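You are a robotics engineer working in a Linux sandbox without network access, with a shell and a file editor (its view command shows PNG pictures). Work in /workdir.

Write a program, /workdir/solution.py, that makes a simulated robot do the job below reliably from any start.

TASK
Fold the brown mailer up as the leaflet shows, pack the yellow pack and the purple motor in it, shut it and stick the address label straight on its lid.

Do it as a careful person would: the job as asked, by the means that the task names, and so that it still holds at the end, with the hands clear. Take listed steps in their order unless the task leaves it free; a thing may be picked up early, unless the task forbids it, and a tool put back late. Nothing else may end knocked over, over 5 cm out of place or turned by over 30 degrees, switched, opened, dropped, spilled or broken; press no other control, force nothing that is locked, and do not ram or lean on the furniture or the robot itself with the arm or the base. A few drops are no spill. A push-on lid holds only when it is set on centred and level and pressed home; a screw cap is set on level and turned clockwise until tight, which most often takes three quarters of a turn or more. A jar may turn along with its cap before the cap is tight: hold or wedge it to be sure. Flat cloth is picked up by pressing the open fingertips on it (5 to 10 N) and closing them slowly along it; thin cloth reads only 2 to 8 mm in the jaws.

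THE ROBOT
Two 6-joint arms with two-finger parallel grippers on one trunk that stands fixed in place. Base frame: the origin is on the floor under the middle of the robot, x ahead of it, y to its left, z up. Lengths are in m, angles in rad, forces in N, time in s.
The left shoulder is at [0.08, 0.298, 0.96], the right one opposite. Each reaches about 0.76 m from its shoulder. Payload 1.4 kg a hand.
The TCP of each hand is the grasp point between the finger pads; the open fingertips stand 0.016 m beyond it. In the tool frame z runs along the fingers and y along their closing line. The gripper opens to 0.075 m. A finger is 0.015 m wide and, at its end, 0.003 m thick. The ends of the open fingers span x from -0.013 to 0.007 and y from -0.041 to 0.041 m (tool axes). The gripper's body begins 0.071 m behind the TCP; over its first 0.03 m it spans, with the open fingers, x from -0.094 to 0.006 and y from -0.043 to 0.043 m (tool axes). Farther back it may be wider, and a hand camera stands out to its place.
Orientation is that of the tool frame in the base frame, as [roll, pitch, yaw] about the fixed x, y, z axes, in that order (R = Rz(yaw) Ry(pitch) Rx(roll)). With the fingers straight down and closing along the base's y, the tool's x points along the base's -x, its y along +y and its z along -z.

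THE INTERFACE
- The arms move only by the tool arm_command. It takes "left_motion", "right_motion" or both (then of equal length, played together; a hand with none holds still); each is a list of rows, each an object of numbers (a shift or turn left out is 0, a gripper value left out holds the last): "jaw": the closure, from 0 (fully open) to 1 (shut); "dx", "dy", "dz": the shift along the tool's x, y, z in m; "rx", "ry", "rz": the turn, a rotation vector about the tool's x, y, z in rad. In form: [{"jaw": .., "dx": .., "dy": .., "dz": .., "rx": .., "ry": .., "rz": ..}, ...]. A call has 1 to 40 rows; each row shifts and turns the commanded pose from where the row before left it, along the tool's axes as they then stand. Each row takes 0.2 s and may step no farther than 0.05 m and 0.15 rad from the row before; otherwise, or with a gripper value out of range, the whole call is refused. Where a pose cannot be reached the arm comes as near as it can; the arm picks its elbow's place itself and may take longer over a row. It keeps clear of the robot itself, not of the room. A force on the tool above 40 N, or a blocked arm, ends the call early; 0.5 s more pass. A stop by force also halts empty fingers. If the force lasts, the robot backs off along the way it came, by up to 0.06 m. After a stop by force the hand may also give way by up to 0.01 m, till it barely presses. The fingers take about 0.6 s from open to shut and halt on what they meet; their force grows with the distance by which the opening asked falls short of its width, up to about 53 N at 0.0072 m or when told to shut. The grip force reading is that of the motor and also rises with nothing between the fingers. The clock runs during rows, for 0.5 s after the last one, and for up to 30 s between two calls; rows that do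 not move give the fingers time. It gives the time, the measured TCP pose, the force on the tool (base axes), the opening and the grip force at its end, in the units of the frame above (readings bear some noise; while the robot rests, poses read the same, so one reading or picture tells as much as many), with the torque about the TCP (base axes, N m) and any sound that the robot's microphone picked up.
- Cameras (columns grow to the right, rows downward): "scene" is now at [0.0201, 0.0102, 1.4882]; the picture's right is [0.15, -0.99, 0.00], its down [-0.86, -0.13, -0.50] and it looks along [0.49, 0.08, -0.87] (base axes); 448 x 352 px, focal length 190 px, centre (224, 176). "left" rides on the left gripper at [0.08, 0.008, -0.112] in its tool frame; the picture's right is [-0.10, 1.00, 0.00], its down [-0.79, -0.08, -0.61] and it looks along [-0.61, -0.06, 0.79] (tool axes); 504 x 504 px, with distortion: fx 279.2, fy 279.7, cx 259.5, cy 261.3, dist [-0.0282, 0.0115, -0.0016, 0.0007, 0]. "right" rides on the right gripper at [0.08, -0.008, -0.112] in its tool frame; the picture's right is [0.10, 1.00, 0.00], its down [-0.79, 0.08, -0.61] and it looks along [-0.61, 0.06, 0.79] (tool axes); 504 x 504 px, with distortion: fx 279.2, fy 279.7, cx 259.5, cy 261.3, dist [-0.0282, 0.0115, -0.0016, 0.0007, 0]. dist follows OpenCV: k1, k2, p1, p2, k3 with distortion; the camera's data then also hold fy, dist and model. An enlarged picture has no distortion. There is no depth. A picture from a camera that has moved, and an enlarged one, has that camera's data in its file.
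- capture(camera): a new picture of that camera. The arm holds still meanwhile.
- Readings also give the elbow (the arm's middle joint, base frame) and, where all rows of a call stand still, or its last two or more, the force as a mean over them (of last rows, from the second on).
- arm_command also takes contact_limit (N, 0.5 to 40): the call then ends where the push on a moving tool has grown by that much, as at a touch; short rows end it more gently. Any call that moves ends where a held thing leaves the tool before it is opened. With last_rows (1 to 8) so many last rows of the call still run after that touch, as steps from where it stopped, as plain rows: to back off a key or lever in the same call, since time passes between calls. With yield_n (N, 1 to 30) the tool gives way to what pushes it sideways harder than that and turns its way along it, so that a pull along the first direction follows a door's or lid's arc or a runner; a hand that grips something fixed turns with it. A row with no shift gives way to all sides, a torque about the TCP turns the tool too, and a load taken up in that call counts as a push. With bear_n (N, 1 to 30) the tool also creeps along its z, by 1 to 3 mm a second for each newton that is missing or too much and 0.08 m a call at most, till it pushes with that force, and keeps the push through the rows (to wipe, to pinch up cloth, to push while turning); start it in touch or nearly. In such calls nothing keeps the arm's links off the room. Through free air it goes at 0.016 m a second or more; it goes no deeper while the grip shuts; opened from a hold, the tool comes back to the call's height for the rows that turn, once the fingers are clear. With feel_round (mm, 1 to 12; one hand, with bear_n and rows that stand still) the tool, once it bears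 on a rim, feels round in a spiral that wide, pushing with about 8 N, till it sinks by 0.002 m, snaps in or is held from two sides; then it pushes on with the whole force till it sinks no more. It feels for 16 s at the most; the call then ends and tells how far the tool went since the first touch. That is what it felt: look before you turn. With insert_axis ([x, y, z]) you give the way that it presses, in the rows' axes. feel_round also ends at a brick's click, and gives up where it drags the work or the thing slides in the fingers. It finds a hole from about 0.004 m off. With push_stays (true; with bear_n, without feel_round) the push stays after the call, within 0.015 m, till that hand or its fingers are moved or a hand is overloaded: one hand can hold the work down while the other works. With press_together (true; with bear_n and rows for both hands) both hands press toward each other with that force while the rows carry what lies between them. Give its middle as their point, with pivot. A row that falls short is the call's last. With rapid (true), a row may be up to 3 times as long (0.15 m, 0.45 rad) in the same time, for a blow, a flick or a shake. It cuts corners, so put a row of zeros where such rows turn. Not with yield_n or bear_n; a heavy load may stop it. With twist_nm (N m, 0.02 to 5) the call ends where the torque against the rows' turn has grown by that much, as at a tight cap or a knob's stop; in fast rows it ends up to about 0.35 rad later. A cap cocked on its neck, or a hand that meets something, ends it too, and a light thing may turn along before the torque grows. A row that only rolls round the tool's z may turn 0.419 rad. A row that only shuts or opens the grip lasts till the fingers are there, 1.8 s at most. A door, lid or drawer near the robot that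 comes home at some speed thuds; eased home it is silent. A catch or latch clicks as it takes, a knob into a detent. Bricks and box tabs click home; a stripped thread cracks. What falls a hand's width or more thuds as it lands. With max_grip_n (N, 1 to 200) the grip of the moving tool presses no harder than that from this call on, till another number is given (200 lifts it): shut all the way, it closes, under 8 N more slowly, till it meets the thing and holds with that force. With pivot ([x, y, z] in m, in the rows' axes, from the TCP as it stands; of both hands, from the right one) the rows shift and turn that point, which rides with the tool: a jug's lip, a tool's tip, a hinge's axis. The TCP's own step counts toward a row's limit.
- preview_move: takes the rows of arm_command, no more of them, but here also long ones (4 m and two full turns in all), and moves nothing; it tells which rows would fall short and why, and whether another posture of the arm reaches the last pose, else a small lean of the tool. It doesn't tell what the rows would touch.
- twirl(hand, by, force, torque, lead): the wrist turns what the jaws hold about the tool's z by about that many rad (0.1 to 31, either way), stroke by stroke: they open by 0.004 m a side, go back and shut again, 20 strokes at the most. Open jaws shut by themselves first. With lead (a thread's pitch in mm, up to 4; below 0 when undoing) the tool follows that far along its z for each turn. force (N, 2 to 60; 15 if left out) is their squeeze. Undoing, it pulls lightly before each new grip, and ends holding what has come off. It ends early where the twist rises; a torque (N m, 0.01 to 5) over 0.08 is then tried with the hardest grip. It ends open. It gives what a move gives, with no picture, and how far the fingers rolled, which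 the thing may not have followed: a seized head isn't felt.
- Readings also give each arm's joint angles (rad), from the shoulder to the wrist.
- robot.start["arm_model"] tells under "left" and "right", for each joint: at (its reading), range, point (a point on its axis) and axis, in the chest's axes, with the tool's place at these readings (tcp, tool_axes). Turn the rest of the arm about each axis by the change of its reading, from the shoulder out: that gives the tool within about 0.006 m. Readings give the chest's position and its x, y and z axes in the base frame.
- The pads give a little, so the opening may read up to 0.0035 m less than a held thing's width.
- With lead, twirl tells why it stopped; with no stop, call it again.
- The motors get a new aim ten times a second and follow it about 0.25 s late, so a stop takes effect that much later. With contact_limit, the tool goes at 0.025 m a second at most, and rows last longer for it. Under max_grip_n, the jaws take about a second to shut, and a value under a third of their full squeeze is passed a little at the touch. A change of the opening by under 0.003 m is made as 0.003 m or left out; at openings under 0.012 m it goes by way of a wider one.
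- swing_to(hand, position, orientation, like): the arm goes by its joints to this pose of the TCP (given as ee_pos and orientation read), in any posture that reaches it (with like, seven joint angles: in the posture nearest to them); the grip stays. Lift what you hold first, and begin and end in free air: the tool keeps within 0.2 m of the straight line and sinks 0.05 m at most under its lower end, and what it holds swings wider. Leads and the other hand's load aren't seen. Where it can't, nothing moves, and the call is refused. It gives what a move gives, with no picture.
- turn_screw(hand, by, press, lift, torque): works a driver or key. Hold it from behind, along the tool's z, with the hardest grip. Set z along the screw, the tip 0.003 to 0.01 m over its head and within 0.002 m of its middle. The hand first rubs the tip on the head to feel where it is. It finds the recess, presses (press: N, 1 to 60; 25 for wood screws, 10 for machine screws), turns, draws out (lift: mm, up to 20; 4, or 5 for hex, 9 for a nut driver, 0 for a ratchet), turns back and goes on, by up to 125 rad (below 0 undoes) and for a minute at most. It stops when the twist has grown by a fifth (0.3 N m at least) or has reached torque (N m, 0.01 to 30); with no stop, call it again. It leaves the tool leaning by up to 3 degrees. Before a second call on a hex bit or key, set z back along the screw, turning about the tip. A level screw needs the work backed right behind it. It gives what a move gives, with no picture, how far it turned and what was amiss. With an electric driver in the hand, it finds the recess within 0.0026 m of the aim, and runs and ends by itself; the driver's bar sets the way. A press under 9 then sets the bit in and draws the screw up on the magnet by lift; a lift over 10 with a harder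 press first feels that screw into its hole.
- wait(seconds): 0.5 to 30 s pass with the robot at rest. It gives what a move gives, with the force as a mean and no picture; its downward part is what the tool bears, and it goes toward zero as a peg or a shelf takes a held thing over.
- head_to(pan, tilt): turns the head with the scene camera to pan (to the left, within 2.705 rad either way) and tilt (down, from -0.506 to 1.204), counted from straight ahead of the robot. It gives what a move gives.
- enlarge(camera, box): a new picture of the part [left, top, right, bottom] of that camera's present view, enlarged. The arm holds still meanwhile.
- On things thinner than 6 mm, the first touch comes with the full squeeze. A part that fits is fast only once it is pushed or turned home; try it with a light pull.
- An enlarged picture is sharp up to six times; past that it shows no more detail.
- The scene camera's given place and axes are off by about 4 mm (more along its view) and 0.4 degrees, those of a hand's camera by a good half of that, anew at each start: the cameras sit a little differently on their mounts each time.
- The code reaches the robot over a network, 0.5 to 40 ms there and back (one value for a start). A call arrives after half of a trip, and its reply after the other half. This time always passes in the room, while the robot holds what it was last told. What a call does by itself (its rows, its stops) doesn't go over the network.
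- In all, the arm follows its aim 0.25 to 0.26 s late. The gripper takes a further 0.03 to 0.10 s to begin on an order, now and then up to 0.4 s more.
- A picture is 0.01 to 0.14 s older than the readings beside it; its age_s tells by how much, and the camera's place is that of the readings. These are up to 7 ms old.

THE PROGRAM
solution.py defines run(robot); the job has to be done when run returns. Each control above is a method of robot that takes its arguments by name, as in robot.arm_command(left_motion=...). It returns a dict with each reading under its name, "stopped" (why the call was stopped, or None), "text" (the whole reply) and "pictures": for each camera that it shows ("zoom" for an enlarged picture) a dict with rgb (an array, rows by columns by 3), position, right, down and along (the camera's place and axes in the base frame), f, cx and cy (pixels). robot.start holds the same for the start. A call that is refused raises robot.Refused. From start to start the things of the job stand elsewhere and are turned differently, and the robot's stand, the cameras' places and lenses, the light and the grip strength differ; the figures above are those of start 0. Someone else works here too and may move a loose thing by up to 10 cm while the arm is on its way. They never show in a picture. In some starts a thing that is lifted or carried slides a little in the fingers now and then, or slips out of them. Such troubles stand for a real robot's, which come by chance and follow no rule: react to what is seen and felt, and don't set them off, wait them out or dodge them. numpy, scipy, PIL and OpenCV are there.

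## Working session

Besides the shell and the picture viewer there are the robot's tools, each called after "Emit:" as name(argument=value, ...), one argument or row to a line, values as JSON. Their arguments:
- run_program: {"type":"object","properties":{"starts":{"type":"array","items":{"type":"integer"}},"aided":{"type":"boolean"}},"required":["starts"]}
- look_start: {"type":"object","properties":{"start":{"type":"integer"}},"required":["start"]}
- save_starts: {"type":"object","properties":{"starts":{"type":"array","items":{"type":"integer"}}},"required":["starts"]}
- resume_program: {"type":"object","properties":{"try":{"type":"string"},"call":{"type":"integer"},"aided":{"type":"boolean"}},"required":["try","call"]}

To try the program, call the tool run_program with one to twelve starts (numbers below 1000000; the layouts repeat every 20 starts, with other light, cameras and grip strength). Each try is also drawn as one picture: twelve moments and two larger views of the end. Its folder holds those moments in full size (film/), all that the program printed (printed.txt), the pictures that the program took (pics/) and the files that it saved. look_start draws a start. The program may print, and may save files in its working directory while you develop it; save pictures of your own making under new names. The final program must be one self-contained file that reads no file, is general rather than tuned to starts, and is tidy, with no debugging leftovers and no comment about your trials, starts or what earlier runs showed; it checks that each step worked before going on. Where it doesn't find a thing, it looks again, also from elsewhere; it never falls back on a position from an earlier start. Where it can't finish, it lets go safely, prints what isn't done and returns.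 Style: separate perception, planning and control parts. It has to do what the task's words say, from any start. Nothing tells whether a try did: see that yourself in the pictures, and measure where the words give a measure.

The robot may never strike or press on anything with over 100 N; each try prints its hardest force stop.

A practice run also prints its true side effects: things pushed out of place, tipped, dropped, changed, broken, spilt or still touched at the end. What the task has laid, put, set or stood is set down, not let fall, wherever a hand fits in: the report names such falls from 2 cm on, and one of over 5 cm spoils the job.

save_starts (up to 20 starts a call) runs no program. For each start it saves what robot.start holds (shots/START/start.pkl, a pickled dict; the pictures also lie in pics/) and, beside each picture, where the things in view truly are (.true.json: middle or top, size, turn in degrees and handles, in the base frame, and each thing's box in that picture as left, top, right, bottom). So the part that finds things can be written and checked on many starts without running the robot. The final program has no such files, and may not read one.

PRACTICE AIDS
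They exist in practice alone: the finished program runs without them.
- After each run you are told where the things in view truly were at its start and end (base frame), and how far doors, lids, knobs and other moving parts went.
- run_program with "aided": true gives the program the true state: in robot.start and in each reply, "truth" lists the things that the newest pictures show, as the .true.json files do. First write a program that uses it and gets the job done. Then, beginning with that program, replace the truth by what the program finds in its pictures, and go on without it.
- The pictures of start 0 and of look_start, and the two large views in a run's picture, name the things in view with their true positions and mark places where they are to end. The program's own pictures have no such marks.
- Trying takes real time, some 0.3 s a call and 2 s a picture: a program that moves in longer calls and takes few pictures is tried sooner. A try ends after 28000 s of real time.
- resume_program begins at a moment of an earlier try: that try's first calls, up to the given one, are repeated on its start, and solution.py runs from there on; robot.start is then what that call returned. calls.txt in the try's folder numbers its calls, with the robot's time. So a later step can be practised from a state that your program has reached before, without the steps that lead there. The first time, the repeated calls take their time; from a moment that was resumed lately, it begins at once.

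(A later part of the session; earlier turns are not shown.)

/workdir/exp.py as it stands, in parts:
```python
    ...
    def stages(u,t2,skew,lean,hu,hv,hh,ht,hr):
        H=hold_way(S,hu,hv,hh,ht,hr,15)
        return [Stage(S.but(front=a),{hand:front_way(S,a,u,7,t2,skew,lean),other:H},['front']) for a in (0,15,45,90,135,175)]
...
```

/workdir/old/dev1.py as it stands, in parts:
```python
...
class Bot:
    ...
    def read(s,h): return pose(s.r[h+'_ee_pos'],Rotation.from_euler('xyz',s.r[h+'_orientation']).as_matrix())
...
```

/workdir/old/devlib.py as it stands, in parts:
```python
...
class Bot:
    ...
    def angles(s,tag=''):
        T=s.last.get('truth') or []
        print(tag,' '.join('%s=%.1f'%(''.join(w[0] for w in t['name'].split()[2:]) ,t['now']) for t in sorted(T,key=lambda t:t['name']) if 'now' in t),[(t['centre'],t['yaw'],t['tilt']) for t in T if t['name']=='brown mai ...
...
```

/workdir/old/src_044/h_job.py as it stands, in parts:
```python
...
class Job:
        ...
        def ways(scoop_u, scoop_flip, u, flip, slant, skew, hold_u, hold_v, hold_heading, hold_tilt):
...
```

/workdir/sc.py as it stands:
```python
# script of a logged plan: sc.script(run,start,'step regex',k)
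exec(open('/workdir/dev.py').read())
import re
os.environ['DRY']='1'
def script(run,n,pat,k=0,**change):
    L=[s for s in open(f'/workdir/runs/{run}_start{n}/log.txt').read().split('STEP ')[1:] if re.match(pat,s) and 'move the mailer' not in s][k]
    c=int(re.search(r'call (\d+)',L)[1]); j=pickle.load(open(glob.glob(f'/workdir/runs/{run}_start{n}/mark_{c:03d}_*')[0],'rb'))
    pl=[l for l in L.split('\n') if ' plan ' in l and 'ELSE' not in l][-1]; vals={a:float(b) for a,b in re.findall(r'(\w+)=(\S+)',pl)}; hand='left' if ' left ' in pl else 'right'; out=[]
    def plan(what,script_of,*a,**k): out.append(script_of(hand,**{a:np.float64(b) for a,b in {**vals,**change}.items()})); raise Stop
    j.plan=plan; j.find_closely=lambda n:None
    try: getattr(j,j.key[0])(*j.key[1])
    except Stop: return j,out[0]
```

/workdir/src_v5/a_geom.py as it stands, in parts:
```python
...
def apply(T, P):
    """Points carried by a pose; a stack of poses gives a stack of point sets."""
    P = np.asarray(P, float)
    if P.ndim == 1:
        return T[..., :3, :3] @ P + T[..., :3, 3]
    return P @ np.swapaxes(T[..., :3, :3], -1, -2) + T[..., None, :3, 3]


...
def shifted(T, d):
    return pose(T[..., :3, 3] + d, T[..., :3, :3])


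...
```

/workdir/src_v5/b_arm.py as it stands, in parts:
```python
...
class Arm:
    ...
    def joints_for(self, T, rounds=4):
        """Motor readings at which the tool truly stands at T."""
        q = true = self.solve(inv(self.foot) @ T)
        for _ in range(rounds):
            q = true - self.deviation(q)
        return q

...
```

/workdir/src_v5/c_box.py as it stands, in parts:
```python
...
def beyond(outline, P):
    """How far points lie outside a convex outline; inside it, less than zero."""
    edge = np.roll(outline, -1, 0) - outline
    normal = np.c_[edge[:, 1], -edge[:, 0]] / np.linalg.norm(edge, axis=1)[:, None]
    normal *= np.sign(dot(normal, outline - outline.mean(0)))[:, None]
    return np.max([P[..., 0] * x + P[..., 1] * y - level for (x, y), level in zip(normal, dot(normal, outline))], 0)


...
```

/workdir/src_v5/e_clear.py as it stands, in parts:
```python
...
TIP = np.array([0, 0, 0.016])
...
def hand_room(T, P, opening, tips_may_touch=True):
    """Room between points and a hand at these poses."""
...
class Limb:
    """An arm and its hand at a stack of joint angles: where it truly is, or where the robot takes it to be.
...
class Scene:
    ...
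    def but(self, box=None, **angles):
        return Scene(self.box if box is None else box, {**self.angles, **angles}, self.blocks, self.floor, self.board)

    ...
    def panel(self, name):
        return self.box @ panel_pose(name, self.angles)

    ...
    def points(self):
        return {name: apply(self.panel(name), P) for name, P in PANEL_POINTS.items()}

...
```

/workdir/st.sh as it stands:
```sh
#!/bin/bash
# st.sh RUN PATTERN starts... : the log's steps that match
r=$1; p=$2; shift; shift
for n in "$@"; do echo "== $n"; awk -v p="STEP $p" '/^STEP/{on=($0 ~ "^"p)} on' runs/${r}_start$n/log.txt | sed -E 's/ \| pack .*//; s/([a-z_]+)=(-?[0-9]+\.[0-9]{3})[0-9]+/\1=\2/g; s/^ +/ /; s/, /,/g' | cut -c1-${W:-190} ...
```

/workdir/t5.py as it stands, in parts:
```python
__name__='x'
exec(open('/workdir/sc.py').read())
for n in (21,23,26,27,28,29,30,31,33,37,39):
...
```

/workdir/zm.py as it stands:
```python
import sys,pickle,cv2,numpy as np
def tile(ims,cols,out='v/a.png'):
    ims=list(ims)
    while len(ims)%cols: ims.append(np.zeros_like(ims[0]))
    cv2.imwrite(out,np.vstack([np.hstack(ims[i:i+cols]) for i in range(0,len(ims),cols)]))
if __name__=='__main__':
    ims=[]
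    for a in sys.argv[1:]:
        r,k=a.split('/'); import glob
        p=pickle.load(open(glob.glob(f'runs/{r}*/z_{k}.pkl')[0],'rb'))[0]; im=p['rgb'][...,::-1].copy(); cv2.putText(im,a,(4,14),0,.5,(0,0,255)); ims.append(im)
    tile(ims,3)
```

```bash
cd /workdir && cat > ear.sh <<'E'
#!/bin/bash
r=$1; w=${2:-back}; k=${w:0:1}e
for d in runs/${r}_start*; do awk -v n=${d#*start} -v w=$w -v k=$k '/^STEP/{on=($2=="fold_ear" && $3==w); tag=$4; tr=""; mv=0} /move the mailer/{mv=1} on&&/plan fold/&&!/ELSE/{p=$0; sub(/.*hold_flip=[^ ]* /,"",p); gsub(/last_|eading|ilt|oll|urn_at|=/,"",p); gsub(/\.[0-9]+ /," ",p); sub(/ cost.*/,"",p); match($0," v=[^ ]+"); p=p substr($0,RSTART+6,3)} on&&/^ +[0-9]+ c/&&$1>2{a="."; if(match($0,k tag "=-?[0-9]+")) a=substr($0,RSTART+4,RLENGTH-4); b=""; if(match($0," " w "=-?[0-9]+")) b=substr($0,RSTART+length(w)+2,RLENGTH-length(w)-2); tr=tr " " a "/" b} on&&/look/&&!mv{x="";if(match($0,k tag "=[^ ]+")) x=substr($0,RSTART,RLENGTH); print n,tag,p,"|",tr,"=>",x}' $d/log.txt; done
E
./ear.sh 080 | cut -c1-200
```

```text
10227 L h16 t48 r-57 h35 t44 r-6 t71 v0 room 971  |  -30/78 -30/78 ./83 26/84 55/86 76/86 105/86 134/78 166/78 93/78 93/78 => beL=94
10227 R h208 t49 r-80 h104 t48 r-117 t50 v0 room 1074  |  -28/79 -28/79 ./83 30/83 51/85 77/83 104/74 135/72 150/63 84/72 84/72 => beR=87
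1040 L h0 t44 r-66 h36 t47 r-8 t50 v0 room 11736 |  -18/74 59/89 31/90 => beL=32
1040 L h26 t58 r-71 h32 t48 r-19 t93 v0 room 16725 |  31/72 162/71 91/72 => beL=90
1040 R h185 t43 r-109 h91 t48 r-107 t58 v0 room 9697 |  -18/72 150/62 84/68 => beR=83
11253 L h-5 t42 r-62 h29 t48 r-19 t50 v0 room 1074  |  -17/72 -17/72 7/84 29/92 39/94 42/94 45/94 46/94 51/93 26/89 26/89 => beL=28
11253 L h27 t37 r-21 h25 t42 r-10 t84 v0 room 1667  |  26/69 26/69 43/74 64/74 81/74 96/74 116/74 136/70 153/69 86/69 86/69 => beL=85
11253 R h156 t53 r-116 h128 t47 r-126 t92 v0 room 6697 |  -16/70 -16/70 ./84 25/87 43/93 74/86 106/82 133/68 148/56 83/67 83/67 => beR=83
11253 R h167 t33 r82 h142 t47 r0 t98 v0 room 974  |  83/85 83/85 83/85 101/85 119/81 128/77 139/71 147/67 154/62 90/67 90/67 => beR=87
12277 L h334 t54 r74 h370 t45 r107 t56 v0 room 774  |  -28/77 -28/77 -9/85 20/86 33/95 46/94 54/96 55/95 79/87 42/92 42/91 => beL=90
12277 L h34 t35 r-21 h30 t45 r-19 t50 v0 room 1567  |  42/76 42/76 55/76 74/77 89/77 106/77 122/76 145/76 162/76 90/76 90/76 => beL=90
12277 R h161 t45 r-124 h142 t43 r-180 t50 v0 room 9709 |  -25/76 -25/76 ./83 28/87 48/90 76/84 102/84 131/72 156/64 87/70 87/70 => beR=87
2062 L h337 t57 r221 h386 t34 r67 t50 v0 room -074  |  -26/76 ./121 ./92 => beL=90
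2062 L h15 t25 r-61 h10 t47 r8 t61 v0 room 567  |  ./76 163/74 91/75 => beL=89
2062 R h155 t47 r-129 h93 t47 r-103 t89 v0 room 9714 |  -23/75 147/60 82/70 => beR=81
2062 R h102 t52 r-107 h148 t48 r-163 t59 v0 room 8725 |  82/82 149/60 87/70 => beR=86
3084 L h16 t45 r-57 h34 t45 r-7 t50 v0 room 9704 |  -25/76 165/76 92/76 => beL=90
3084 R h172 t47 r-115 h105 t48 r-113 t60 v0 room 972  |  -23/76 147/63 82/69 => beR=87
4112 L h9 t41 r-69 h34 t45 r-3 t50 v0 room 974  |  -26/76 168/75 94/76 => beL=95
4112 R h182 t46 r-110 h110 t48 r-111 t53 v0 room 11712 |  -23/76 150/60 84/70 => beR=84
5134 L h18 t47 r-54 h35 t46 r-11 t57 v0 room 9737 |  -27/76 163/75 91/77 => beL=87
5134 R h175 t47 r-111 h106 t48 r-111 t62 v0 room 9718 |  -26/77 152/61 85/70 => beR=84
6155 L h18 t45 r-55 h34 t43 r0 t50 v0 room 9719 |  -24/76 165/75 92/76 => beL=88
6155 R h203 t44 r-80 h117 t48 r-114 t50 v0 room 9735 |  -24/76 155/60 87/70 => beR=85
7176 L h-2 t43 r-65 h37 t44 r-1 t50 v0 room 974  |  -30/79 -30/79 ./86 26/87 47/93 69/93 100/87 132/77 168/77 94/77 94/78 => beL=94
7176 R h169 t51 r-109 h106 t48 r-109 t61 v0 room 9691 |  -27/78 -27/78 5/82 26/84 50/84 78/84 107/78 132/72 151/65 84/71 84/72 => beR=87
9205 L h13 t41 r-54 h33 t46 r-10 t50 v0 room 9712 |  -18/73 158/69 88/70 => beL=89
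9205 R h211 t57 r-58 h135 t48 r-140 t50 v0 room 13708 |  -16/72 151/62 84/68 => beR=84
```

```bash
cd /workdir && W=260 ./st.sh 080 'roll_side L try 0|STEP set_back_wall 87|STEP fold_ear front R' 2062 | sed -E 's/ wing[LR]=[-0-9(!)]+//g' | cut -c1-200 | head -48
```

```text
== 2062
STEP fold_ear front R try 0 call 232 t=739
 plan fold the front_earR right hold_u=0.043 hold_skew=-22.7 hold_flip=0.388 heading=156 tilt=47.6 roll=-88.6 last_heading=152 last_tilt=15.9 last_roll=-86.4 turn_at=88.2 v=0.074 room 15 cost 7 6s 
 1 c235 r o0 e[-1,0,1] F[0,0,0] l o36 e[-1,0,1] F[-1,1,1] | 530 105 -89.0 front=76 back=71 feL=92 beL=91
 2 c237 r o0 e[-1,0,1] F[-1,-1,0] l o2 e[0,0,1] F[0,1,0] | 531 105 -89.0 front=74 back=71 feL=92 beL=91
 3 c238 r o0 e[-1,0,1] F[-1,0,0] l o2 e[0,1,1] F[-1,1,12] | 530 106 -88.0 front=88 back=71 feL=92 beL=91
 11 c240 r o0 e[-8,1,3] F[-1,-1,0] l o2 e[0,1,1] F[-2,1,12] | 529 107 -88.0 front=88 back=72 feL=92 beL=91 feR=157 beR=82
 20 c241 r o0 e[0,0,-1] F[1,0,-1] l o36 e[2,-1,1] F[1,0,0] | 529 105 -89.0 front=76 back=71 feL=92 beL=91 feR=88 beR=82
 look p243 526 106 -88.7 front=75 back=71 feL=94 beL=90 feR=88 beR=81 
STEP set_back_wall 87 try 0 call 244 t=771
 plan set the back wall's lean right hold_u=0.036 hold_skew=-3.02 hold_flip=0.083 u=0.1 heading=163 tilt=69.5 roll=-123 room 19 cost 12 3s 
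 1 c247 r o0 e[-1,-2,2] F[-2,0,0] l o36 e[0,-1,1] F[0,0,1] | 529 105 -89.0 front=76 back=72 feL=92 beL=91 feR=88 beR=82
 2 c249 r o0 e[-1,-2,3] F[-1,0,0] l o2 e[0,1,0] F[1,0,0] | 529 105 -89.0 front=74 back=72 feL=92 beL=91 feR=88 beR=82
 3 c250 r o0 e[-1,-2,2] F[-2,0,0] l o2 e[0,0,1] F[-3,2,13] | 529 105 -89.0 front=87 back=72 feL=92 beL=91 feR=88 beR=82
 5 c252 r o0 e[-2,-2,-5] F[2,-1,0] l o2 e[0,0,1] F[0,1,13] | 528 105 -89.0 front=87 back=87 feL=92 beL=91 feR=88 beR=82
 11 c253 r o0 e[1,0,-2] F[2,0,0] l o36 e[0,1,-1] F[0,0,-1] | 529 105 -89.0 front=78 back=87 feL=92 beL=91 feR=88 beR=82
 look p255 526 106 -88.9 front=76 back=86 feL=94 beL=90 feR=88 beR=80 
STEP roll_side L try 0 call 256 t=796
 plan roll the side wall left v=-0.000 lean=38.5 first_lean=10.1 first_across=53.8 across=28.5 hold_u=0.049 hold_skew=29.6 hold_flip=-0.717 room 3 cost 23 9s 
 plan roll the side wall left v=-0.000 lean=38.5 first_lean=3.93 first_across=55.7 across=37.1 hold_u=0.048 hold_skew=30.9 hold_flip=-0.745 room 3 cost 22 20s ELSEWHERE 482 59 -90.3 fro
 1 c259 l o12 e[-1,1,0] F[1,-1,0] r o36 e[0,-2,2] F[-2,-2,0] | 529 105 -89.0 front=78 back=87 feL=92 feR=88 beR=82
 2 c261 l o12 e[-1,1,0] F[-1,0,0] r o2 e[1,-1,3] F[0,0,0] | 531 105 -89.0 front=76 back=87 feL=92 feR=88 beR=82
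 3 c262 l o12 e[-1,1,0] F[-1,0,0] r o2 e[1,-2,3] F[-2,-1,11] | 530 105 -89.0 front=88 back=87 feR=88 beR=82
 7 c263 l o12 e[1,-3,1] F[0,2,-1] r o2 e[0,-2,3] F[-4,-3,2] | 530 104 -89.0 front=88 back=86 outerL=21 topL=8 innerL=7 feR=88 beR=82
 8 c264 l o12 e[1,-3,1] F[0,2,-1] r o2 e[1,-3,4] F[0,0,13] | 530 104 -89.0 front=88 back=86 outerL=21 topL=8 innerL=8 feR=88 beR=82
 18 c265 l o36 e[-1,-3,1] F[0,1,4] r o2 e[1,-3,3] F[0,0,14] | 530 104 -89.0 front=88 back=70 feL=92 beL=89 outerL=88 topL=69 innerL=80 feR=88 beR=82
 19 c266 l o29 e[-1,-2,1] F[-1,-1,2] r o2 e[1,-3,3] F[-1,-1,14] | 530 104 -89.0 front=88 back=70 feL=92 beL=89 outerL=89 topL=67 innerL=92 feR=88 beR=82
 20 c267 l o21 e[0,0,2] F[0,-1,4] r o2 e[1,-3,3] F[0,0,13] | 530 103 -89.0 front=88 back=70 feL=89 beL=89 outerL=89 topL=64 innerL=105 feR=88 beR=82
 21 c268 l o12 e[1,-1,3] F[-1,0,3] r o2 e[1,-3,3] F[0,-1,14] | 530 103 -89.0 front=88 back=70 feL=90 beL=90 outerL=90 topL=64 innerL=114 feR=88 beR=82
 22 c269 l o10 e[1,0,2] F[-1,0,5] r o2 e[1,-3,3] F[0,1,12] | 530 103 -89.0 front=88 back=69 feL=90 beL=90 outerL=90 topL=61 innerL=119 feR=88 beR=82
 stroke c270 l o19 e[2,5,4] F[-2,-3,6] r o2 e[1,-3,3] F[1,1,13] | 530 104 -89.0 front=88 back=69 feL=90 beL=90 outerL=90 topL=57 innerL=122 feR=88 beR=82
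 eased c271 l o19 e[2,4,3] F[2,-5,4] r o2 e[1,-3,3] F[0,-1,15] | 530 104 -89.0 front=88 back=69 feL=90 beL=90 outerL=90 topL=57 innerL=121 feR=88 beR=82
 stroke c273 l o18 e[2,6,3] F[2,-6,7] r o2 e[1,-3,3] F[-1,1,11] | 529 104 -89.0 front=88 back=69 feL=90 beL=90 outerL=90 topL=58 innerL=122 feR=88 beR=82
 eased c274 l o18 e[1,5,3] F[0,-2,4] r o2 e[1,-3,3] F[0,-1,13] | 529 104 -89.0 front=88 back=69 feL=90 beL=90 outerL=90 topL=58 innerL=121 feR=88 beR=82
 stroke c276 l o18 e[0,7,3] F[1,-8,7] r o2 e[0,-2,3] F[0,1,15] | 529 105 -89.0 front=88 back=69 feL=90 beL=90 outerL=90 topL=58 innerL=121 feR=88 beR=82
 eased c277 l o18 e[0,6,2] F[-2,-3,5] r o2 e[0,-2,3] F[1,-1,13] | 529 105 -89.0 front=88 back=68 feL=90 beL=90 outerL=90 topL=59 innerL=120 feR=88 beR=82
 23 c279 l o30 e[0,1,-1] F[0,0,0] r o2 e[0,-2,3] F[-1,-1,13] | 529 105 -89.0 front=88 back=69 feL=90 beL=89 outerL=90 topL=53 innerL=108 feR=88 beR=82
 24 c280 l o30 e[3,-1,2] F[1,0,0] r o2 e[1,-2,3] F[0,0,14] | 529 105 -89.0 front=88 back=73 feL=90 beL=91 outerL=52 topL=36 innerL=72 feR=88 beR=82
 28 c281 l o30 e[4,-1,2] F[0,0,0] r o36 e[1,1,0] F[1,1,-1] | 529 105 -89.0 front=79 back=73 feL=90 beL=91 outerL=52 topL=36 innerL=72 feR=88 beR=82
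 look p283 527 105 -89.2 front=75(!78) back=73 feL=93 beL=90 outerL=50 topL=45(!36) innerL=63(!72) feR=88 beR=82 
STEP set_back_wall 87 try 1 call 284 t=872
 plan set the back wall's lean right hold_u=0.028 hold_skew=6.07 hold_flip=0.977 u=0.1 heading=164 tilt=70 roll=-117 room 18 cost 12 3s 
 1 c287 r o0 e[0,0,2] F[-3,0,1] l o36 e[1,-2,4] F[0,-2,1] | 529 105 -89.0 front=79 back=73 feL=90 beL=91 outerL=52 topL=36 innerL=72 feR=88 beR=82
 2 c289 r o0 e[0,0,2] F[-1,1,1] l o2 e[0,-2,4] F[1,0,0] | 530 104 -89.0 front=76 back=74 feL=90 beL=91 outerL=52 topL=36 innerL=72 feR=88 beR=82
 3 c290 r o0 e[0,0,2] F[-1,-1,0] l o2 e[1,-3,4] F[-2,1,10] | 529 104 -89.0 front=88 back=74 feL=90 beL=91 outerL=52 topL=36 innerL=72 feR=88 beR=82
 5 c292 r o0 e[0,-2,-1] F[1,0,0] l o2 e[1,-3,4] F[0,0,13] | 529 104 -89.0 front=92 back=82 lid=8 feL=90 beL=91 outerL=50 topL=36 innerL=73 feR=88 beR=82
 11 c293 r o0 e[0,1,-1] F[2,2,-1] l o36 e[1,1,-2] F[0,1,0] | 530 103 -90.0 front=77 back=82 feL=90 beL=91 outerL=50 topL=36 innerL=73 feR=88 beR=82
 look p295 527 104 -89.6 front=75 back=82 feL=93 beL=90 outerL=49 topL=45(!36) innerL=64(!73) feR=88 beR=80 
```

```bash
cd /workdir && W=260 ./st.sh 080 'fold_ear back L try 0' 11253 7176 10227 | grep -vE "^ (1|2|3|2[0-9]|15|16|17|18) c|mailer|ELSE|look" | sed -E 's/ wing[LR]=[-0-9(!)]+//g; s/ r o[0-9]+ e[^|]*//; s/ (fe[LR]|beR|front)=[-0-9]+//g' | cut -c1-130 | grep -v " r o" | head -48; (python why.py 2 'runs/080_start2062/mark_256_*' >o1.txt 2>&1 &  python why.py 7 "$(ls runs/080_start10227/mark_30* | head -1)" > o2.txt 2>&1; wait); cut -c1-500 o1.txt o2.txt
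```

```text
== 11253
STEP fold_ear back L try 0 call 123 t=316
 plan fold the back_earL left hold_u=0.053 hold_skew=22.6 hold_flip=-0.98 heading=1.67 tilt=36.9 roll=-87.3 last_heading=41.4 last
 4 c130 l o2 e[-2,0,-1] F[-1,2,0] | 453 152 -87.0 back=71
 5 c131 l o2 e[-1,1,1] F[0,-1,0] | 440 162 -80.0 back=71
 6 c132 l o2 e[-2,0,1] F[2,-1,0] | 424 174 -74.0 back=72
 7 c133 l o2 e[-1,1,2] F[0,1,3] | 425 174 -74.0 back=72
 8 c134 l o36 e[-2,1,1] F[-1,0,0] | 425 174 -74.0 back=72
 9 c135 l o36 e[-3,1,-2] F[0,0,-1] | 425 174 -74.0 back=72
 TROUBLE Postponed 
STEP fold_ear back L try 0 call 142 t=369
 plan fold the back_earL left hold_u=0.055 hold_skew=13.9 hold_flip=-0.915 heading=-5.11 tilt=42.5 roll=-62.1 last_heading=29.7 la
 4 c149 l o0 e[0,2,1] F[1,0,1]| 424 174 -74.0 back=72 beL=-17
 5 c150 l o0 e[-9,-5,-1] F[1,0,0]| 424 174 -74.0 back=84 beL=7
 7 c151 l o0 e[-5,-3,1] F[2,2,-1]| 424 174 -74.0 back=92 beL=29
 9 c152 l o0 e[1,1,1] F[2,2,0]| 424 174 -74.0 back=94 beL=39
 11 c153 l o0 e[10,10,3] F[2,4,-2]| 423 174 -74.0 back=94 lid=6 beL=42
 13 c154 l o0 e[15,17,1] F[1,4,0]| 423 174 -74.0 back=94 lid=7 beL=45
== 7176
STEP fold_ear back L try 0 call 123 t=323
 plan fold the back_earL left hold_u=0.045 hold_skew=24 hold_flip=-0.144 heading=20.3 tilt=46.1 roll=-64 last_heading=37.2 last_ti
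 4 c130 l o3 e[-1,1,-1] F[1,-1,0] | 504 172 -87.0 back=78
 5 c131 l o3 e[-2,1,-1] F[-1,2,0] | 490 170 -84.0 back=78
 6 c132 l o3 e[-1,1,-1] F[-1,1,0] | 476 171 -79.0 back=78
 7 c133 l o3 e[0,1,2] F[0,0,2] | 476 171 -79.0 back=78
 8 c134 l o36 e[0,-1,1] F[-1,0,1] | 476 171 -79.0 back=78
 9 c135 l o36 e[0,2,-2] F[-1,0,-2] | 476 171 -79.0 back=78
 TROUBLE Postponed 
STEP fold_ear back L try 0 call 142 t=376
 plan fold the back_earL left hold_u=0.053 hold_skew=23.6 hold_flip=-0.365 heading=-2.41 tilt=43.6 roll=-65 last_heading=37.3 last
 4 c149 l o0 e[0,1,1] F[-1,1,1]| 476 170 -79.0 back=79 beL=-30
 5 c150 l o0 e[-9,-6,-2] F[2,0,-2]| 476 170 -79.0 back=86
 7 c151 l o0 e[-6,-5,-2] F[3,1,0]| 476 170 -79.0 back=87 beL=26
 9 c152 l o0 e[-4,-5,-1] F[0,2,-1]| 476 170 -79.0 back=93 beL=47
 11 c153 l o0 e[1,-3,1] F[1,2,-1]| 476 170 -79.0 back=93 beL=69
 13 c154 l o0 e[-1,-3,0] F[0,2,1]| 476 170 -79.0 back=87 beL=100
== 10227
STEP fold_ear back L try 0 call 124 t=319
 plan fold the back_earL left hold_u=0.031 hold_skew=40.6 hold_flip=-0.651 heading=17.1 tilt=44.9 roll=-68 last_heading=96.8 last_
 4 c131| 506 51 -96.0 back=78
 5 c132| 486 34 -100.0 back=78
 6 c133| 466 18 -104.0 back=78
 7 c134| 466 18 -104.0 back=78
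 8 c135| 466 18 -104.0 back=78
 9 c136| 466 18 -104.0 back=78
 TROUBLE Postponed 
STEP fold_ear back L try 0 call 143 t=373
 plan fold the back_earL left hold_u=0.029 hold_skew=29.6 hold_flip=-0.565 heading=16.8 tilt=48 roll=-57.9 last_heading=35.4 last_
roll the side wall left v=-0.00013 lean=38.5 first_lean=10.1 first_across=53.8 across=28.5 hold_u=0.0492 hold_skew=29.6 hold_flip=-0.717 room 3 cost 23
    18: lscene=10; 22: lscene=3
roll the side wall right v=0.00441 lean=35.1 first_lean=1.44 first_across=47.2 across=27.7 hold_u=0.052 hold_skew=-23.8 hold_flip=0.96 room 11 cost 11
    
```

```bash
cd /workdir && W=260 ./st.sh 080 'roll_side R' 10227 | sed -E 's/ wing[L]=[-0-9(!)]+//g; s/ (fe|be|outer|top|inner)L=[-0-9(!)]+//g; s/ l o[0-9]+ e[^|]*//' | grep -vE "^ (1|2|3) c" | cut -c1-170 | head -42
```

```text
== 10227
STEP roll_side R try 0 call 287 t=715
 plan roll the side wall right v=-0.005 lean=29.3 first_lean=14 first_across=50.5 across=28.8 hold_u=0.046 hold_skew=-31.3 hold_flip=0.978 room 1 cost 34 12s 
 plan roll the side wall right v=0.004 lean=35.5 first_lean=2.1 first_across=47.1 across=37 hold_u=0.051 hold_skew=-24 hold_flip=0.911 room 11 cost 11 17s ELSEWHERE 506 1
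 plan move the mailer left u=0.028 skew=0.000 flip=0.728 room 19 cost 4 3s 
 7 c293| 500 196 -80.0 front=89 back=89 feR=88 beR=84 wingR=10
 9 c294| 500 196 -80.0 front=89 back=89 feR=88 beR=84 wingR=10
 TROUBLE Postponed 
 look p300 504 192 -79.7 front=87 back=88 feR=87 beR=87 innerR=5 wingR=10 
STEP roll_side R try 0 call 301 t=765
 plan roll the side wall right v=0.004 lean=35.5 first_lean=1.39 first_across=47 across=39.7 hold_u=0.053 hold_skew=-23.4 hold_flip=1 room 11 cost 11 13s 
 7 c308 r o12 e[-3,2,-3] F[1,0,-1]| 497 197 -79.0 front=89 back=89 outerR=21 topR=8 innerR=8
 8 c309 r o12 e[-3,2,-3] F[0,0,-1]| 497 197 -79.0 front=89 back=89 outerR=20 topR=9 innerR=8
 18 c310 r o36 e[6,10,18] F[-3,-3,4]| 501 210 -76.0 front=89 back=88 feR=89 beR=89 outerR=90 topR=99 innerR=39 wingR=139
 TROUBLE Trouble the fingers did not get round the side wall
 look p320 497 210 -72.9 front=87 back=87 feR=87 beR=87 outerR=70 topR=65 innerR=47 wingR=87 
STEP roll_side R try 1 call 321 t=813
 plan roll the side wall right v=-0.014 lean=35.6 first_lean=35 first_across=58 across=40 hold_u=0.053 hold_skew=-23.2 hold_flip=0.719 room -5 cost 79 7s 
 plan roll the side wall right v=-0.015 lean=35.6 first_lean=35 first_across=53.1 across=40 hold_u=0.052 hold_skew=-23.6 hold_flip=0.944 room -5 cost 76 12s ELSEWHERE 473
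 TROUBLE NoRoom no room to roll the side wall
 look p326 497 210 -72.8 front=87 back=87 feR=87 beR=87 outerR=70 topR=66 innerR=44 wingR=87 
STEP roll_side R try 2 call 327 t=839
 plan roll the side wall right v=-0.014 lean=36.3 first_lean=35 first_across=57.5 across=40 hold_u=0.050 hold_skew=-23.5 hold_flip=0.34 room -5 cost 79 6s 
 plan roll the side wall right v=-0.015 lean=35.5 first_lean=35 first_across=57.5 across=40 hold_u=0.051 hold_skew=-24.1 hold_flip=0.196 room -5 cost 76 13s ELSEWHERE 484
 TROUBLE NoRoom no room to roll the side wall
 look p332 497 210 -72.8 front=87 back=87 feR=87 beR=87 outerR=70 topR=67 innerR=40 wingR=87 
STEP roll_side R try 3 call 333 t=864
 plan roll the side wall right v=-0.014 lean=35.8 first_lean=35 first_across=58 across=40 hold_u=0.055 hold_skew=-19.1 hold_flip=0.997 room -5 cost 79 8s 
 plan roll the side wall right v=-0.014 lean=35.8 first_lean=35 first_across=58 across=40 hold_u=0.053 hold_skew=-23.5 hold_flip=1 room -5 cost 76 13s ELSEWHERE 477 65 -8
 11 c340 r o36 e[-3,2,6] F[-2,-1,4]| 491 214 -73.0 front=88 back=88 feR=89 beR=89 outerR=89 topR=98 innerR=46
 12 c341 r o29 e[-2,0,10] F[-1,-1,4]| 491 214 -73.0 front=88 back=88 feR=89 beR=89 outerR=89 topR=98 innerR=56
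 13 c342 r o23 e[-2,2,15] F[-3,0,7]| 491 214 -73.0 front=88 back=87 feR=90 beR=90 outerR=90 topR=99 innerR=61
 14 c343 r o19 e[-2,5,14] F[-3,-4,9]| 492 216 -72.0 front=88 back=87 feR=90 beR=90 outerR=90 topR=85 innerR=80
 15 c344 r o17 e[-2,5,15] F[-4,-6,8]| 492 216 -72.0 front=88 back=88 feR=90 beR=90 outerR=90 topR=80 innerR=88
 stroke c345 r o18 e[3,3,18] F[-7,1,8]| 492 216 -72.0 front=88 back=87 feR=89 beR=89 outerR=89 topR=78 innerR=91
 eased c346 r o18 e[3,4,19] F[-7,-1,9]| 492 216 -72.0 front=88 back=86 feR=89 beR=89 outerR=89 topR=78 innerR=92
 stroke c348 r o17 e[3,2,18] F[-4,6,11]| 492 215 -72.0 front=88 back=86 feR=89 beR=89 outerR=89 topR=76 innerR=95
 eased c349 r o17 e[3,3,19] F[-4,0,9]| 492 215 -72.0 front=88 back=86 feR=89 beR=89 outerR=89 topR=76 innerR=95
 stroke c351 r o17 e[4,1,18] F[-8,4,10]| 492 215 -72.0 front=88 back=86 feR=89 beR=89 outerR=89 topR=74 innerR=98
 eased c352 r o17 e[3,3,17] F[-5,0,9]| 492 215 -72.0 front=88 back=86 feR=89 beR=89 outerR=89 topR=74 innerR=98
 16 c354 r o30 e[4,1,15] F[-2,-2,4]| 492 215 -72.0 front=88 back=86 feR=90 beR=90 outerR=90 topR=74 innerR=81 wingR=93
 17 c355 r o30 e[0,1,0] F[2,3,0]| 490 213 -73.0 front=90 back=92 feR=88 outerR=56 topR=57 innerR=58 wingR=82
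```

```bash
cd /workdir && W=260 ./st.sh 080 'roll_side L try 0' 2062 | grep -oE "^ [0-9]+ c|wing.=[-0-9]+" | tr '\n' ' ' | cut -c1-300; echo; cat > t7.py <<'E'
__name__='x'
exec(open('/workdir/sc.py').read())
run,n,pat,name=sys.argv[1:5]
j,sc=script(run,n,pat,0); h=sc.hand
L=[s for s in open(f'runs/{run}_start{n}/log.txt').read().split('STEP ')[1:] if re.match(pat,s) and 'move the mailer' not in s][0]
print(n,'seen',round(j.scene.angles[name]),round(j.scene.angles['back']))
for l in L.split('\n'):
    m=re.match(r' +(\d+) c\d+ . o\d+ e(\[.*?\]) F(\[.*?\]).*\| (\S+) (\S+) (\S+)(.*)',l)
    if not m or not 3<int(m[1])<16: continue
    st=sc.stages[int(m[1])]; A={a.replace('be','back_ear').replace('fe','front_ear'):float(b) for a,b in re.findall(r'(\w+)=(\S+)',m[7])}
    S=st.scene.but(**{name:0,**{k:v for k,v in A.items() if k in HINGES}})
    T=shifted(st.ways[h].T,np.array(eval(m[2]))/1e3); P=apply(inv(S.panel(name))@T,SHUT_FINGERS+TIP); sc_=P[:,2]-3*np.maximum(beyond(OUTLINES[name],P),0); k=sc_.argmax()
    print(m[1],'plan %.0f true %.0f/%.0f'%(st.scene.angles[name],S.angles[name],S.angles['back']),'e',m[2],'tip',(apply(inv(S.panel(name))@T,TIP)*1e3).round(),'near',(P[k]*1e3).round(),'wing %.0f'%(hand_room(T[None],S.points['wing'+name[-1]],0,False).min()*1e3))
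E
for n in 11253 7176 10227; do python t7.py 080 $n 'fold_ear back L' back_earL; done; sed -n 1,58p src/e_clear.py | grep -v "^$" | head -52
```

```text
 1 c  2 c  3 c  7 c  8 c  18 c  19 c  20 c  21 c  22 c  23 c  24 c  28 c wingL=63 wingL=63 

11253 seen -18 70
4 plan -18 true -17/72 e [0, 2, 1] tip [-112.   72.  -27.] near [-124.   80.  -10.] wing 16
5 plan -2 true 7/84 e [-9, -5, -1] tip [-111.   64.  -11.] near [-125.   72.   -2.] wing 14
7 plan 25 true 29/92 e [-5, -3, 1] tip [-113.   70.  -10.] near [-115.   72.   -3.] wing 14
9 plan 51 true 39/94 e [1, 1, 1] tip [-111.   78.   -8.] near [-113.   80.   -1.] wing 13
11 plan 77 true 42/94 e [10, 10, 3] tip [-104.   86.   -6.] near [-105.   88.    1.] wing 13
13 plan 103 true 45/94 e [15, 17, 1] tip [-90.  88.  -5.] near [-91.  90.   3.] wing 8
15 plan 130 true 46/94 e [17, 23, 1] tip [-73.  87.  -5.] near [-82.  95.   2.] wing -1
7176 seen -30 77
4 plan -30 true -30/79 e [0, 1, 1] tip [-109.   72.  -38.] near [-125.   87.  -13.] wing 27
5 plan -12 true 0/86 e [-9, -6, -2] tip [-107.   64.  -12.] near [-125.   75.   -1.] wing 20
7 plan 16 true 26/87 e [-6, -5, -2] tip [-112.   66.   -9.] near [-113.   66.   -2.] wing 13
9 plan 44 true 47/93 e [-4, -5, -1] tip [-113.   72.   -6.] near [-115.   74.    1.] wing 11
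11 plan 72 true 69/93 e [1, -3, 1] tip [-110.   80.   -5.] near [-113.   82.    2.] wing 13
13 plan 100 true 100/87 e [-1, -3, 0] tip [-112.   83.   -4.] near [-112.   88.    2.] wing 24
15 plan 128 true 132/77 e [1, -1, 0] tip [-111.   82.   -3.] near [-114.   88.    1.] wing 29
10227 seen -31 76
4 plan -31 true -30/78 e [2, -1, 5] tip [-102.   76.  -68.] near [-127.   94.  -18.] wing 9
5 plan -13 true 0/83 e [-7, -1, -6] tip [-107.   58.  -22.] near [-127.   67.   -4.] wing 14
7 plan 15 true 26/84 e [-7, -4, -5] tip [-110.   59.  -10.] near [-125.   64.   -3.] wing 23
9 plan 43 true 55/86 e [-7, -6, -2] tip [-112.   66.   -7.] near [-112.   70.   -0.] wing 24
11 plan 72 true 76/86 e [-4, -4, -1] tip [-115.   72.   -5.] near [-116.   76.    1.] wing 25
13 plan 100 true 105/86 e [-2, -5, 0] tip [-112.   80.   -4.] near [-115.   85.    1.] wing 20
15 plan 128 true 134/78 e [1, -3, -2] tip [-111.   78.   -2.] near [-115.   83.    2.] wing 23
# ======================================================================================
# Planning: room for the arms
# ======================================================================================
TIP = np.array([0, 0, 0.016])
FULL_OPENING, FINGER_END, FINGER_LENGTH, FINGER_SPREAD, FINGER_WEDGE = 0.075, 0.003, 0.087, 0.8, 0.30
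# Balls that cover the wrist and the forearm: how far along the link from the knuckle, how far off it, radius.
WRIST_BALLS = np.array([(0.076, -0.004, 0.032), (0.069, 0.077, 0.03), (0.04, 0.045, 0.028)])
FOREARM_BALLS = np.array([(-0.005, 0, 0.046), (0.04, 0.012, 0.037), (0.088, 0.028, 0.052), (0.14, 0.03, 0.046),
                          (0.19, 0.02, 0.048), (0.243, 0.019, 0.072)])
BALL_RADIUS = np.r_[WRIST_BALLS[:, 2], FOREARM_BALLS[:, 2]]
TRUNK_FRONT, TRUNK_TOP = 0.17, 0.865
BEHIND_BOARD = 0.05        # the leaflet stands this far behind the board
PLENTY, WANTED_ROOM = 0.03, 0.02
def coordinates(T, P):
    """The x, y and z that points have in the frames of a stack of poses."""
    into = np.float32(inv(T)[..., :3, :])
    return np.moveaxis(into[..., :3] @ np.float32(np.swapaxes(P, -1, -2)) + into[..., 3:], -2, 0)
def hand_room(T, P, opening, tips_may_touch=True):
    """Room between points and a hand at these poses."""
    x, y, z = coordinates(T, P)
    y, s = np.abs(y), 0.016 - z
    across = y - np.float32(opening / 2)
    room = np.maximum(np.maximum(np.maximum(-s, s - FINGER_LENGTH), x - 0.007),
                      np.maximum((-0.01 - FINGER_SPREAD * s - x) * 0.73, np.maximum((across - FINGER_END - FINGER_WEDGE * s) * 0.96, -across)))
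    if tips_may_touch:
        room += np.clip(0.014 - 0.3 * s, 0, 0.014) * (1 + np.maximum(room, 0) / 0.004)
    behind = s > (0.055 if tips_may_touch else 0)
    x, y, s = x[behind], y[behind], s[behind]
    body = np.maximum(np.maximum(np.abs(x + 0.044) - 0.05, y - 0.044), np.abs(s - 0.102) - 0.015)
    housing = np.maximum(np.sqrt((x + 0.044) ** 2 + y * y) - 0.032, np.abs(s - 0.16) - 0.05)
    camera = np.sqrt((x - 0.082) ** 2 + y * y + (s - 0.132) ** 2) - 0.026
    stalk = np.maximum(np.sqrt(y * y + (s - 0.136) ** 2) - 0.012, np.abs(x - 0.03) - 0.05)
    room[behind] = np.min([room[behind], body, housing, camera, stalk], 0)
    return room
def finger_corners(opening, s):
    """The outer corners of both fingers, s behind their ends."""
    return [(0.007 - k * (0.017 + FINGER_SPREAD * s), sign * (opening / 2 + FINGER_END + FINGER_WEDGE * s), 0.016 - s)
            for k in (0, 1) for sign in (-1, 1)]
def hand_parts(opening):
    """The corners of each finger and of the hand's body."""
    fingers = np.array(finger_corners(opening, 0) + finger_corners(opening, FINGER_LENGTH))
    fingers = np.vstack([fingers, np.clip(fingers, (-1, -opening / 2 - 1e-6, -1), (1, opening / 2 + 1e-6, 1))])
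    return fingers[fingers[:, 1] < 0], fingers[fingers[:, 1] > 0], block((-0.094, -0.048, -0.13), (0.006, 0.048, -0.071))
def hand_points(opening):
    """Points on the surface of a hand, in the tool frame."""
    P = [p for s in (0, 0.02, 0.04, 0.06, 0.08) for p in finger_corners(opening, s)]
```

```bash
cd /workdir && python - <<'E'
s=open('t7.py').read()
i=s.index("    print(m[1],'plan")
s=s[:i]+'''    W=np.vstack([S.points[q] for q in ('wing'+name[-1],'lid','tuck','back')]); r=hand_room(T[None],W,0,False)[0]; a=j.arms[h]; Lm=Limb(a,a.joints_for(T)[None],0); d=cdist(Lm.balls[0],W).min(1)-BALL_RADIUS
    print(m[1],'plan %.0f true %.0f/%.0f/%.0f'%(st.scene.angles[name],S.angles[name],S.angles['back'],S.angles['lid']),'e',m[2],'F',m[3],'h %.0f'%(P[k][1]*1e3-51.5),'room %.0f'%(r.min()*1e3),'at',(apply(inv(T),W[r.argmin()])*1e3).round(),'ball %d %.0f'%(d.argmin(),d.min()*1e3))
'''
s=s.replace('<16','<12')
open('t7.py','w').write(s)
E
for n in 11253 7176 12277; do python t7.py 080 $n 'fold_ear back L' back_earL; done; for n in 11253 12277 7176; do python t7.py 080 $n 'fold_ear back R' back_earR; done; grep -n "PANEL_POINTS" -B12 src/c_box.py | tail -16
```

```text
11253 seen -18 70
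4 plan -18 true -17/72/0 e [0, 2, 1] F [1, 0, 1] h 29 room 16 at [ 23. -38. -70.] ball 0 85
5 plan -2 true 7/84/0 e [-9, -5, -1] F [1, 0, 0] h 21 room 14 at [ 20. -53. -66.] ball 0 96
7 plan 25 true 29/92/0 e [-5, -3, 1] F [2, 2, -1] h 20 room 14 at [ 20. -54. -58.] ball 0 103
9 plan 51 true 39/94/0 e [1, 1, 1] F [2, 2, 0] h 28 room 13 at [ 17. -57. -59.] ball 0 103
11 plan 77 true 42/94/6 e [10, 10, 3] F [2, 4, -2] h 36 room 13 at [ 19. -51. -62.] ball 0 99
7176 seen -30 77
4 plan -30 true -30/79/0 e [0, 1, 1] F [-1, 1, 1] h 35 room 27 at [ 45. -29. -92.] ball 0 84
5 plan -12 true 0/86/0 e [-9, -6, -2] F [2, 0, -2] h 23 room 16 at [ 21. -15.  32.] ball 0 93
7 plan 16 true 26/87/0 e [-6, -5, -2] F [3, 1, 0] h 15 room 13 at [ 19. -55. -63.] ball 0 99
9 plan 44 true 47/93/0 e [-4, -5, -1] F [0, 2, -1] h 22 room 11 at [ 15. -54. -60.] ball 0 99
11 plan 72 true 69/93/0 e [1, -3, 1] F [1, 2, -1] h 31 room 13 at [  4. -55. -58.] ball 0 96
12277 seen -26 76
4 plan -26 true -28/77/0 e [0, 1, 1] F [-1, 1, 2] h 53 room 11 at [-66.  55. -62.] ball 1 63
5 plan -8 true -9/85/0 e [-4, -7, 3] F [-2, 1, 1] h 34 room 24 at [-29.  67. -47.] ball 1 80
7 plan 19 true 20/86/0 e [-1, -9, 5] F [0, 0, 1] h 33 room 20 at [ -3.  61. -51.] ball 1 87
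9 plan 47 true 33/95/0 e [4, -1, 3] F [0, 3, -1] h 45 room 14 at [ -8.  58. -59.] ball 1 84
11 plan 74 true 46/94/0 e [6, 11, 3] F [-4, 7, 3] h 51 room 6 at [ -0.  45. -65.] ball 0 82
11253 seen -15 68
4 plan -15 true -16/70/0 e [3, -1, 2] F [-3, -1, 1] h 51 room 11 at [ 17.  54. -65.] ball 0 88
5 plan 1 true 0/84/0 e [-10, 2, -6] F [-1, 0, 0] h 32 room 19 at [26. 12. 34.] ball 1 102
7 plan 26 true 25/87/0 e [-7, 3, -4] F [3, 1, -2] h 32 room 26 at [ 6. 18. 42.] ball 1 100
9 plan 52 true 43/93/0 e [-2, 2, -2] F [3, 0, 0] h 22 room 19 at [-19.  62. -52.] ball 1 93
11 plan 78 true 74/86/0 e [-1, 2, -2] F [2, -1, -2] h 25 room 20 at [-50.  60. -51.] ball 1 81
12277 seen -25 74
4 plan -25 true -25/76/0 e [0, -1, 3] F [1, -1, 1] h 39 room 17 at [  30.   21. -101.] ball 3 64
5 plan -8 true 0/83/0 e [-9, 0, -5] F [3, 0, -1] h 14 room 13 at [ 18.  57. -63.] ball 3 93
7 plan 19 true 28/87/0 e [-10, 5, -4] F [-2, 0, 0] h 16 room 18 at [ 11.  62. -56.] ball 0 101
9 plan 47 true 48/90/0 e [-5, 3, -2] F [3, -1, -2] h 18 room 21 at [  8.  65. -57.] ball 1 101
11 plan 74 true 76/84/0 e [-4, 3, 0] F [2, -1, -3] h 23 room 28 at [-6. 25. 43.] ball 1 89
7176 seen -27 77
4 plan -27 true -27/78/0 e [-1, 0, 2] F [-5, -3, 2] h 26 room 24 at [ 31.  57. -93.] ball 0 88
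5 plan -9 true 5/82/0 e [-12, 2, -6] F [3, 0, -2] h 32 room 22 at [17. 20. 35.] ball 1 92
7 plan 18 true 26/84/0 e [-9, 3, -4] F [4, 2, -2] h 25 room 27 at [ 4. 23. 43.] ball 1 83
9 plan 46 true 50/84/0 e [-7, 3, -3] F [2, 0, 0] h 11 room 24 at [-58.  68. -49.] ball 1 81
11 plan 73 true 78/84/0 e [-4, 5, -1] F [1, -1, -1] h 16 room 18 at [-94.  56. -53.] ball 1 90
51-    return np.max([P[..., 0] * x + P[..., 1] * y - level for (x, y), level in zip(normal, dot(normal, outline))], 0)
52-
53-
54-def spread_over(outline, gap=0.009):
55-    """Points along the rim of a panel and over its face."""
56-    rim = [np.linspace(a, b, int(np.linalg.norm(b - a) / gap) + 1, endpoint=False)
57-           for a, b in zip(outline, np.roll(outline, -1, 0))]
58-    grid = np.stack(np.meshgrid(*[np.arange(a, b, 1.6 * gap) for a, b in zip(outline.min(0), outline.max(0))]), -1)
59-    P = np.vstack(rim + [grid[beyond(outline, grid) < -0.006]])
60-    return np.c_[P, np.zeros(len(P))]
61-
62-
63:PANEL_POINTS = {name: spread_over(outline) for name, outline in OUTLINES.items()}
```

```bash
cd /workdir && cat pv.py | cut -c1-250; grep -n -oE "^ +[0-9]+ c[0-9]+|look p[0-9]+|wingL=[-0-9(!)]+" runs/080_start2062/log.txt | grep -B1 wingL | tr '\n' ' ' | cut -c1-500; python pv.py 080_start2062 255 283
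```

```text
"""pv.py RUN_start n1 n2 ... : montage of saved pictures"""
import sys,pickle,cv2,numpy as np
from zm import tile
ims=[]
for n in sys.argv[2:]:
    p=pickle.load(open(f'runs/{sys.argv[1]}/p_{int(n):03d}.pkl','rb'))[0]; im=cv2.imdecode(p['rgb'],1)[...,::-1].copy(); im=cv2.resize(im,(448,352)); cv2.putText(im,n,(4,14),0,.5,(0,0,255)); ims.append(im)
tile(ims,min(3,len(ims)))
76:     17 c165 76:wingL=73 77:     27 c166 77:wingL=41 78:look p168 78:wingL=41 81:     1 c173 81:wingL=41 82:     2 c175 82:wingL=41 83:     3 c176 83:wingL=41 -- 85:     11 c179 85:wingL=41 86:look p181 86:wingL=42 -- 96:look p195 96:wingL=42 100:     1 c199 100:wingL=41 101:     2 c201 101:wingL=41 102:     3 c202 102:wingL=41 103:     17 c204 103:wingL=41 104:     27 c205 104:wingL=41 105:look p207 105:wingL=41 -- 114:look p219 114:wingL=42 -- 121:     20 c229 121:wingL=41 122:look p231 122
```

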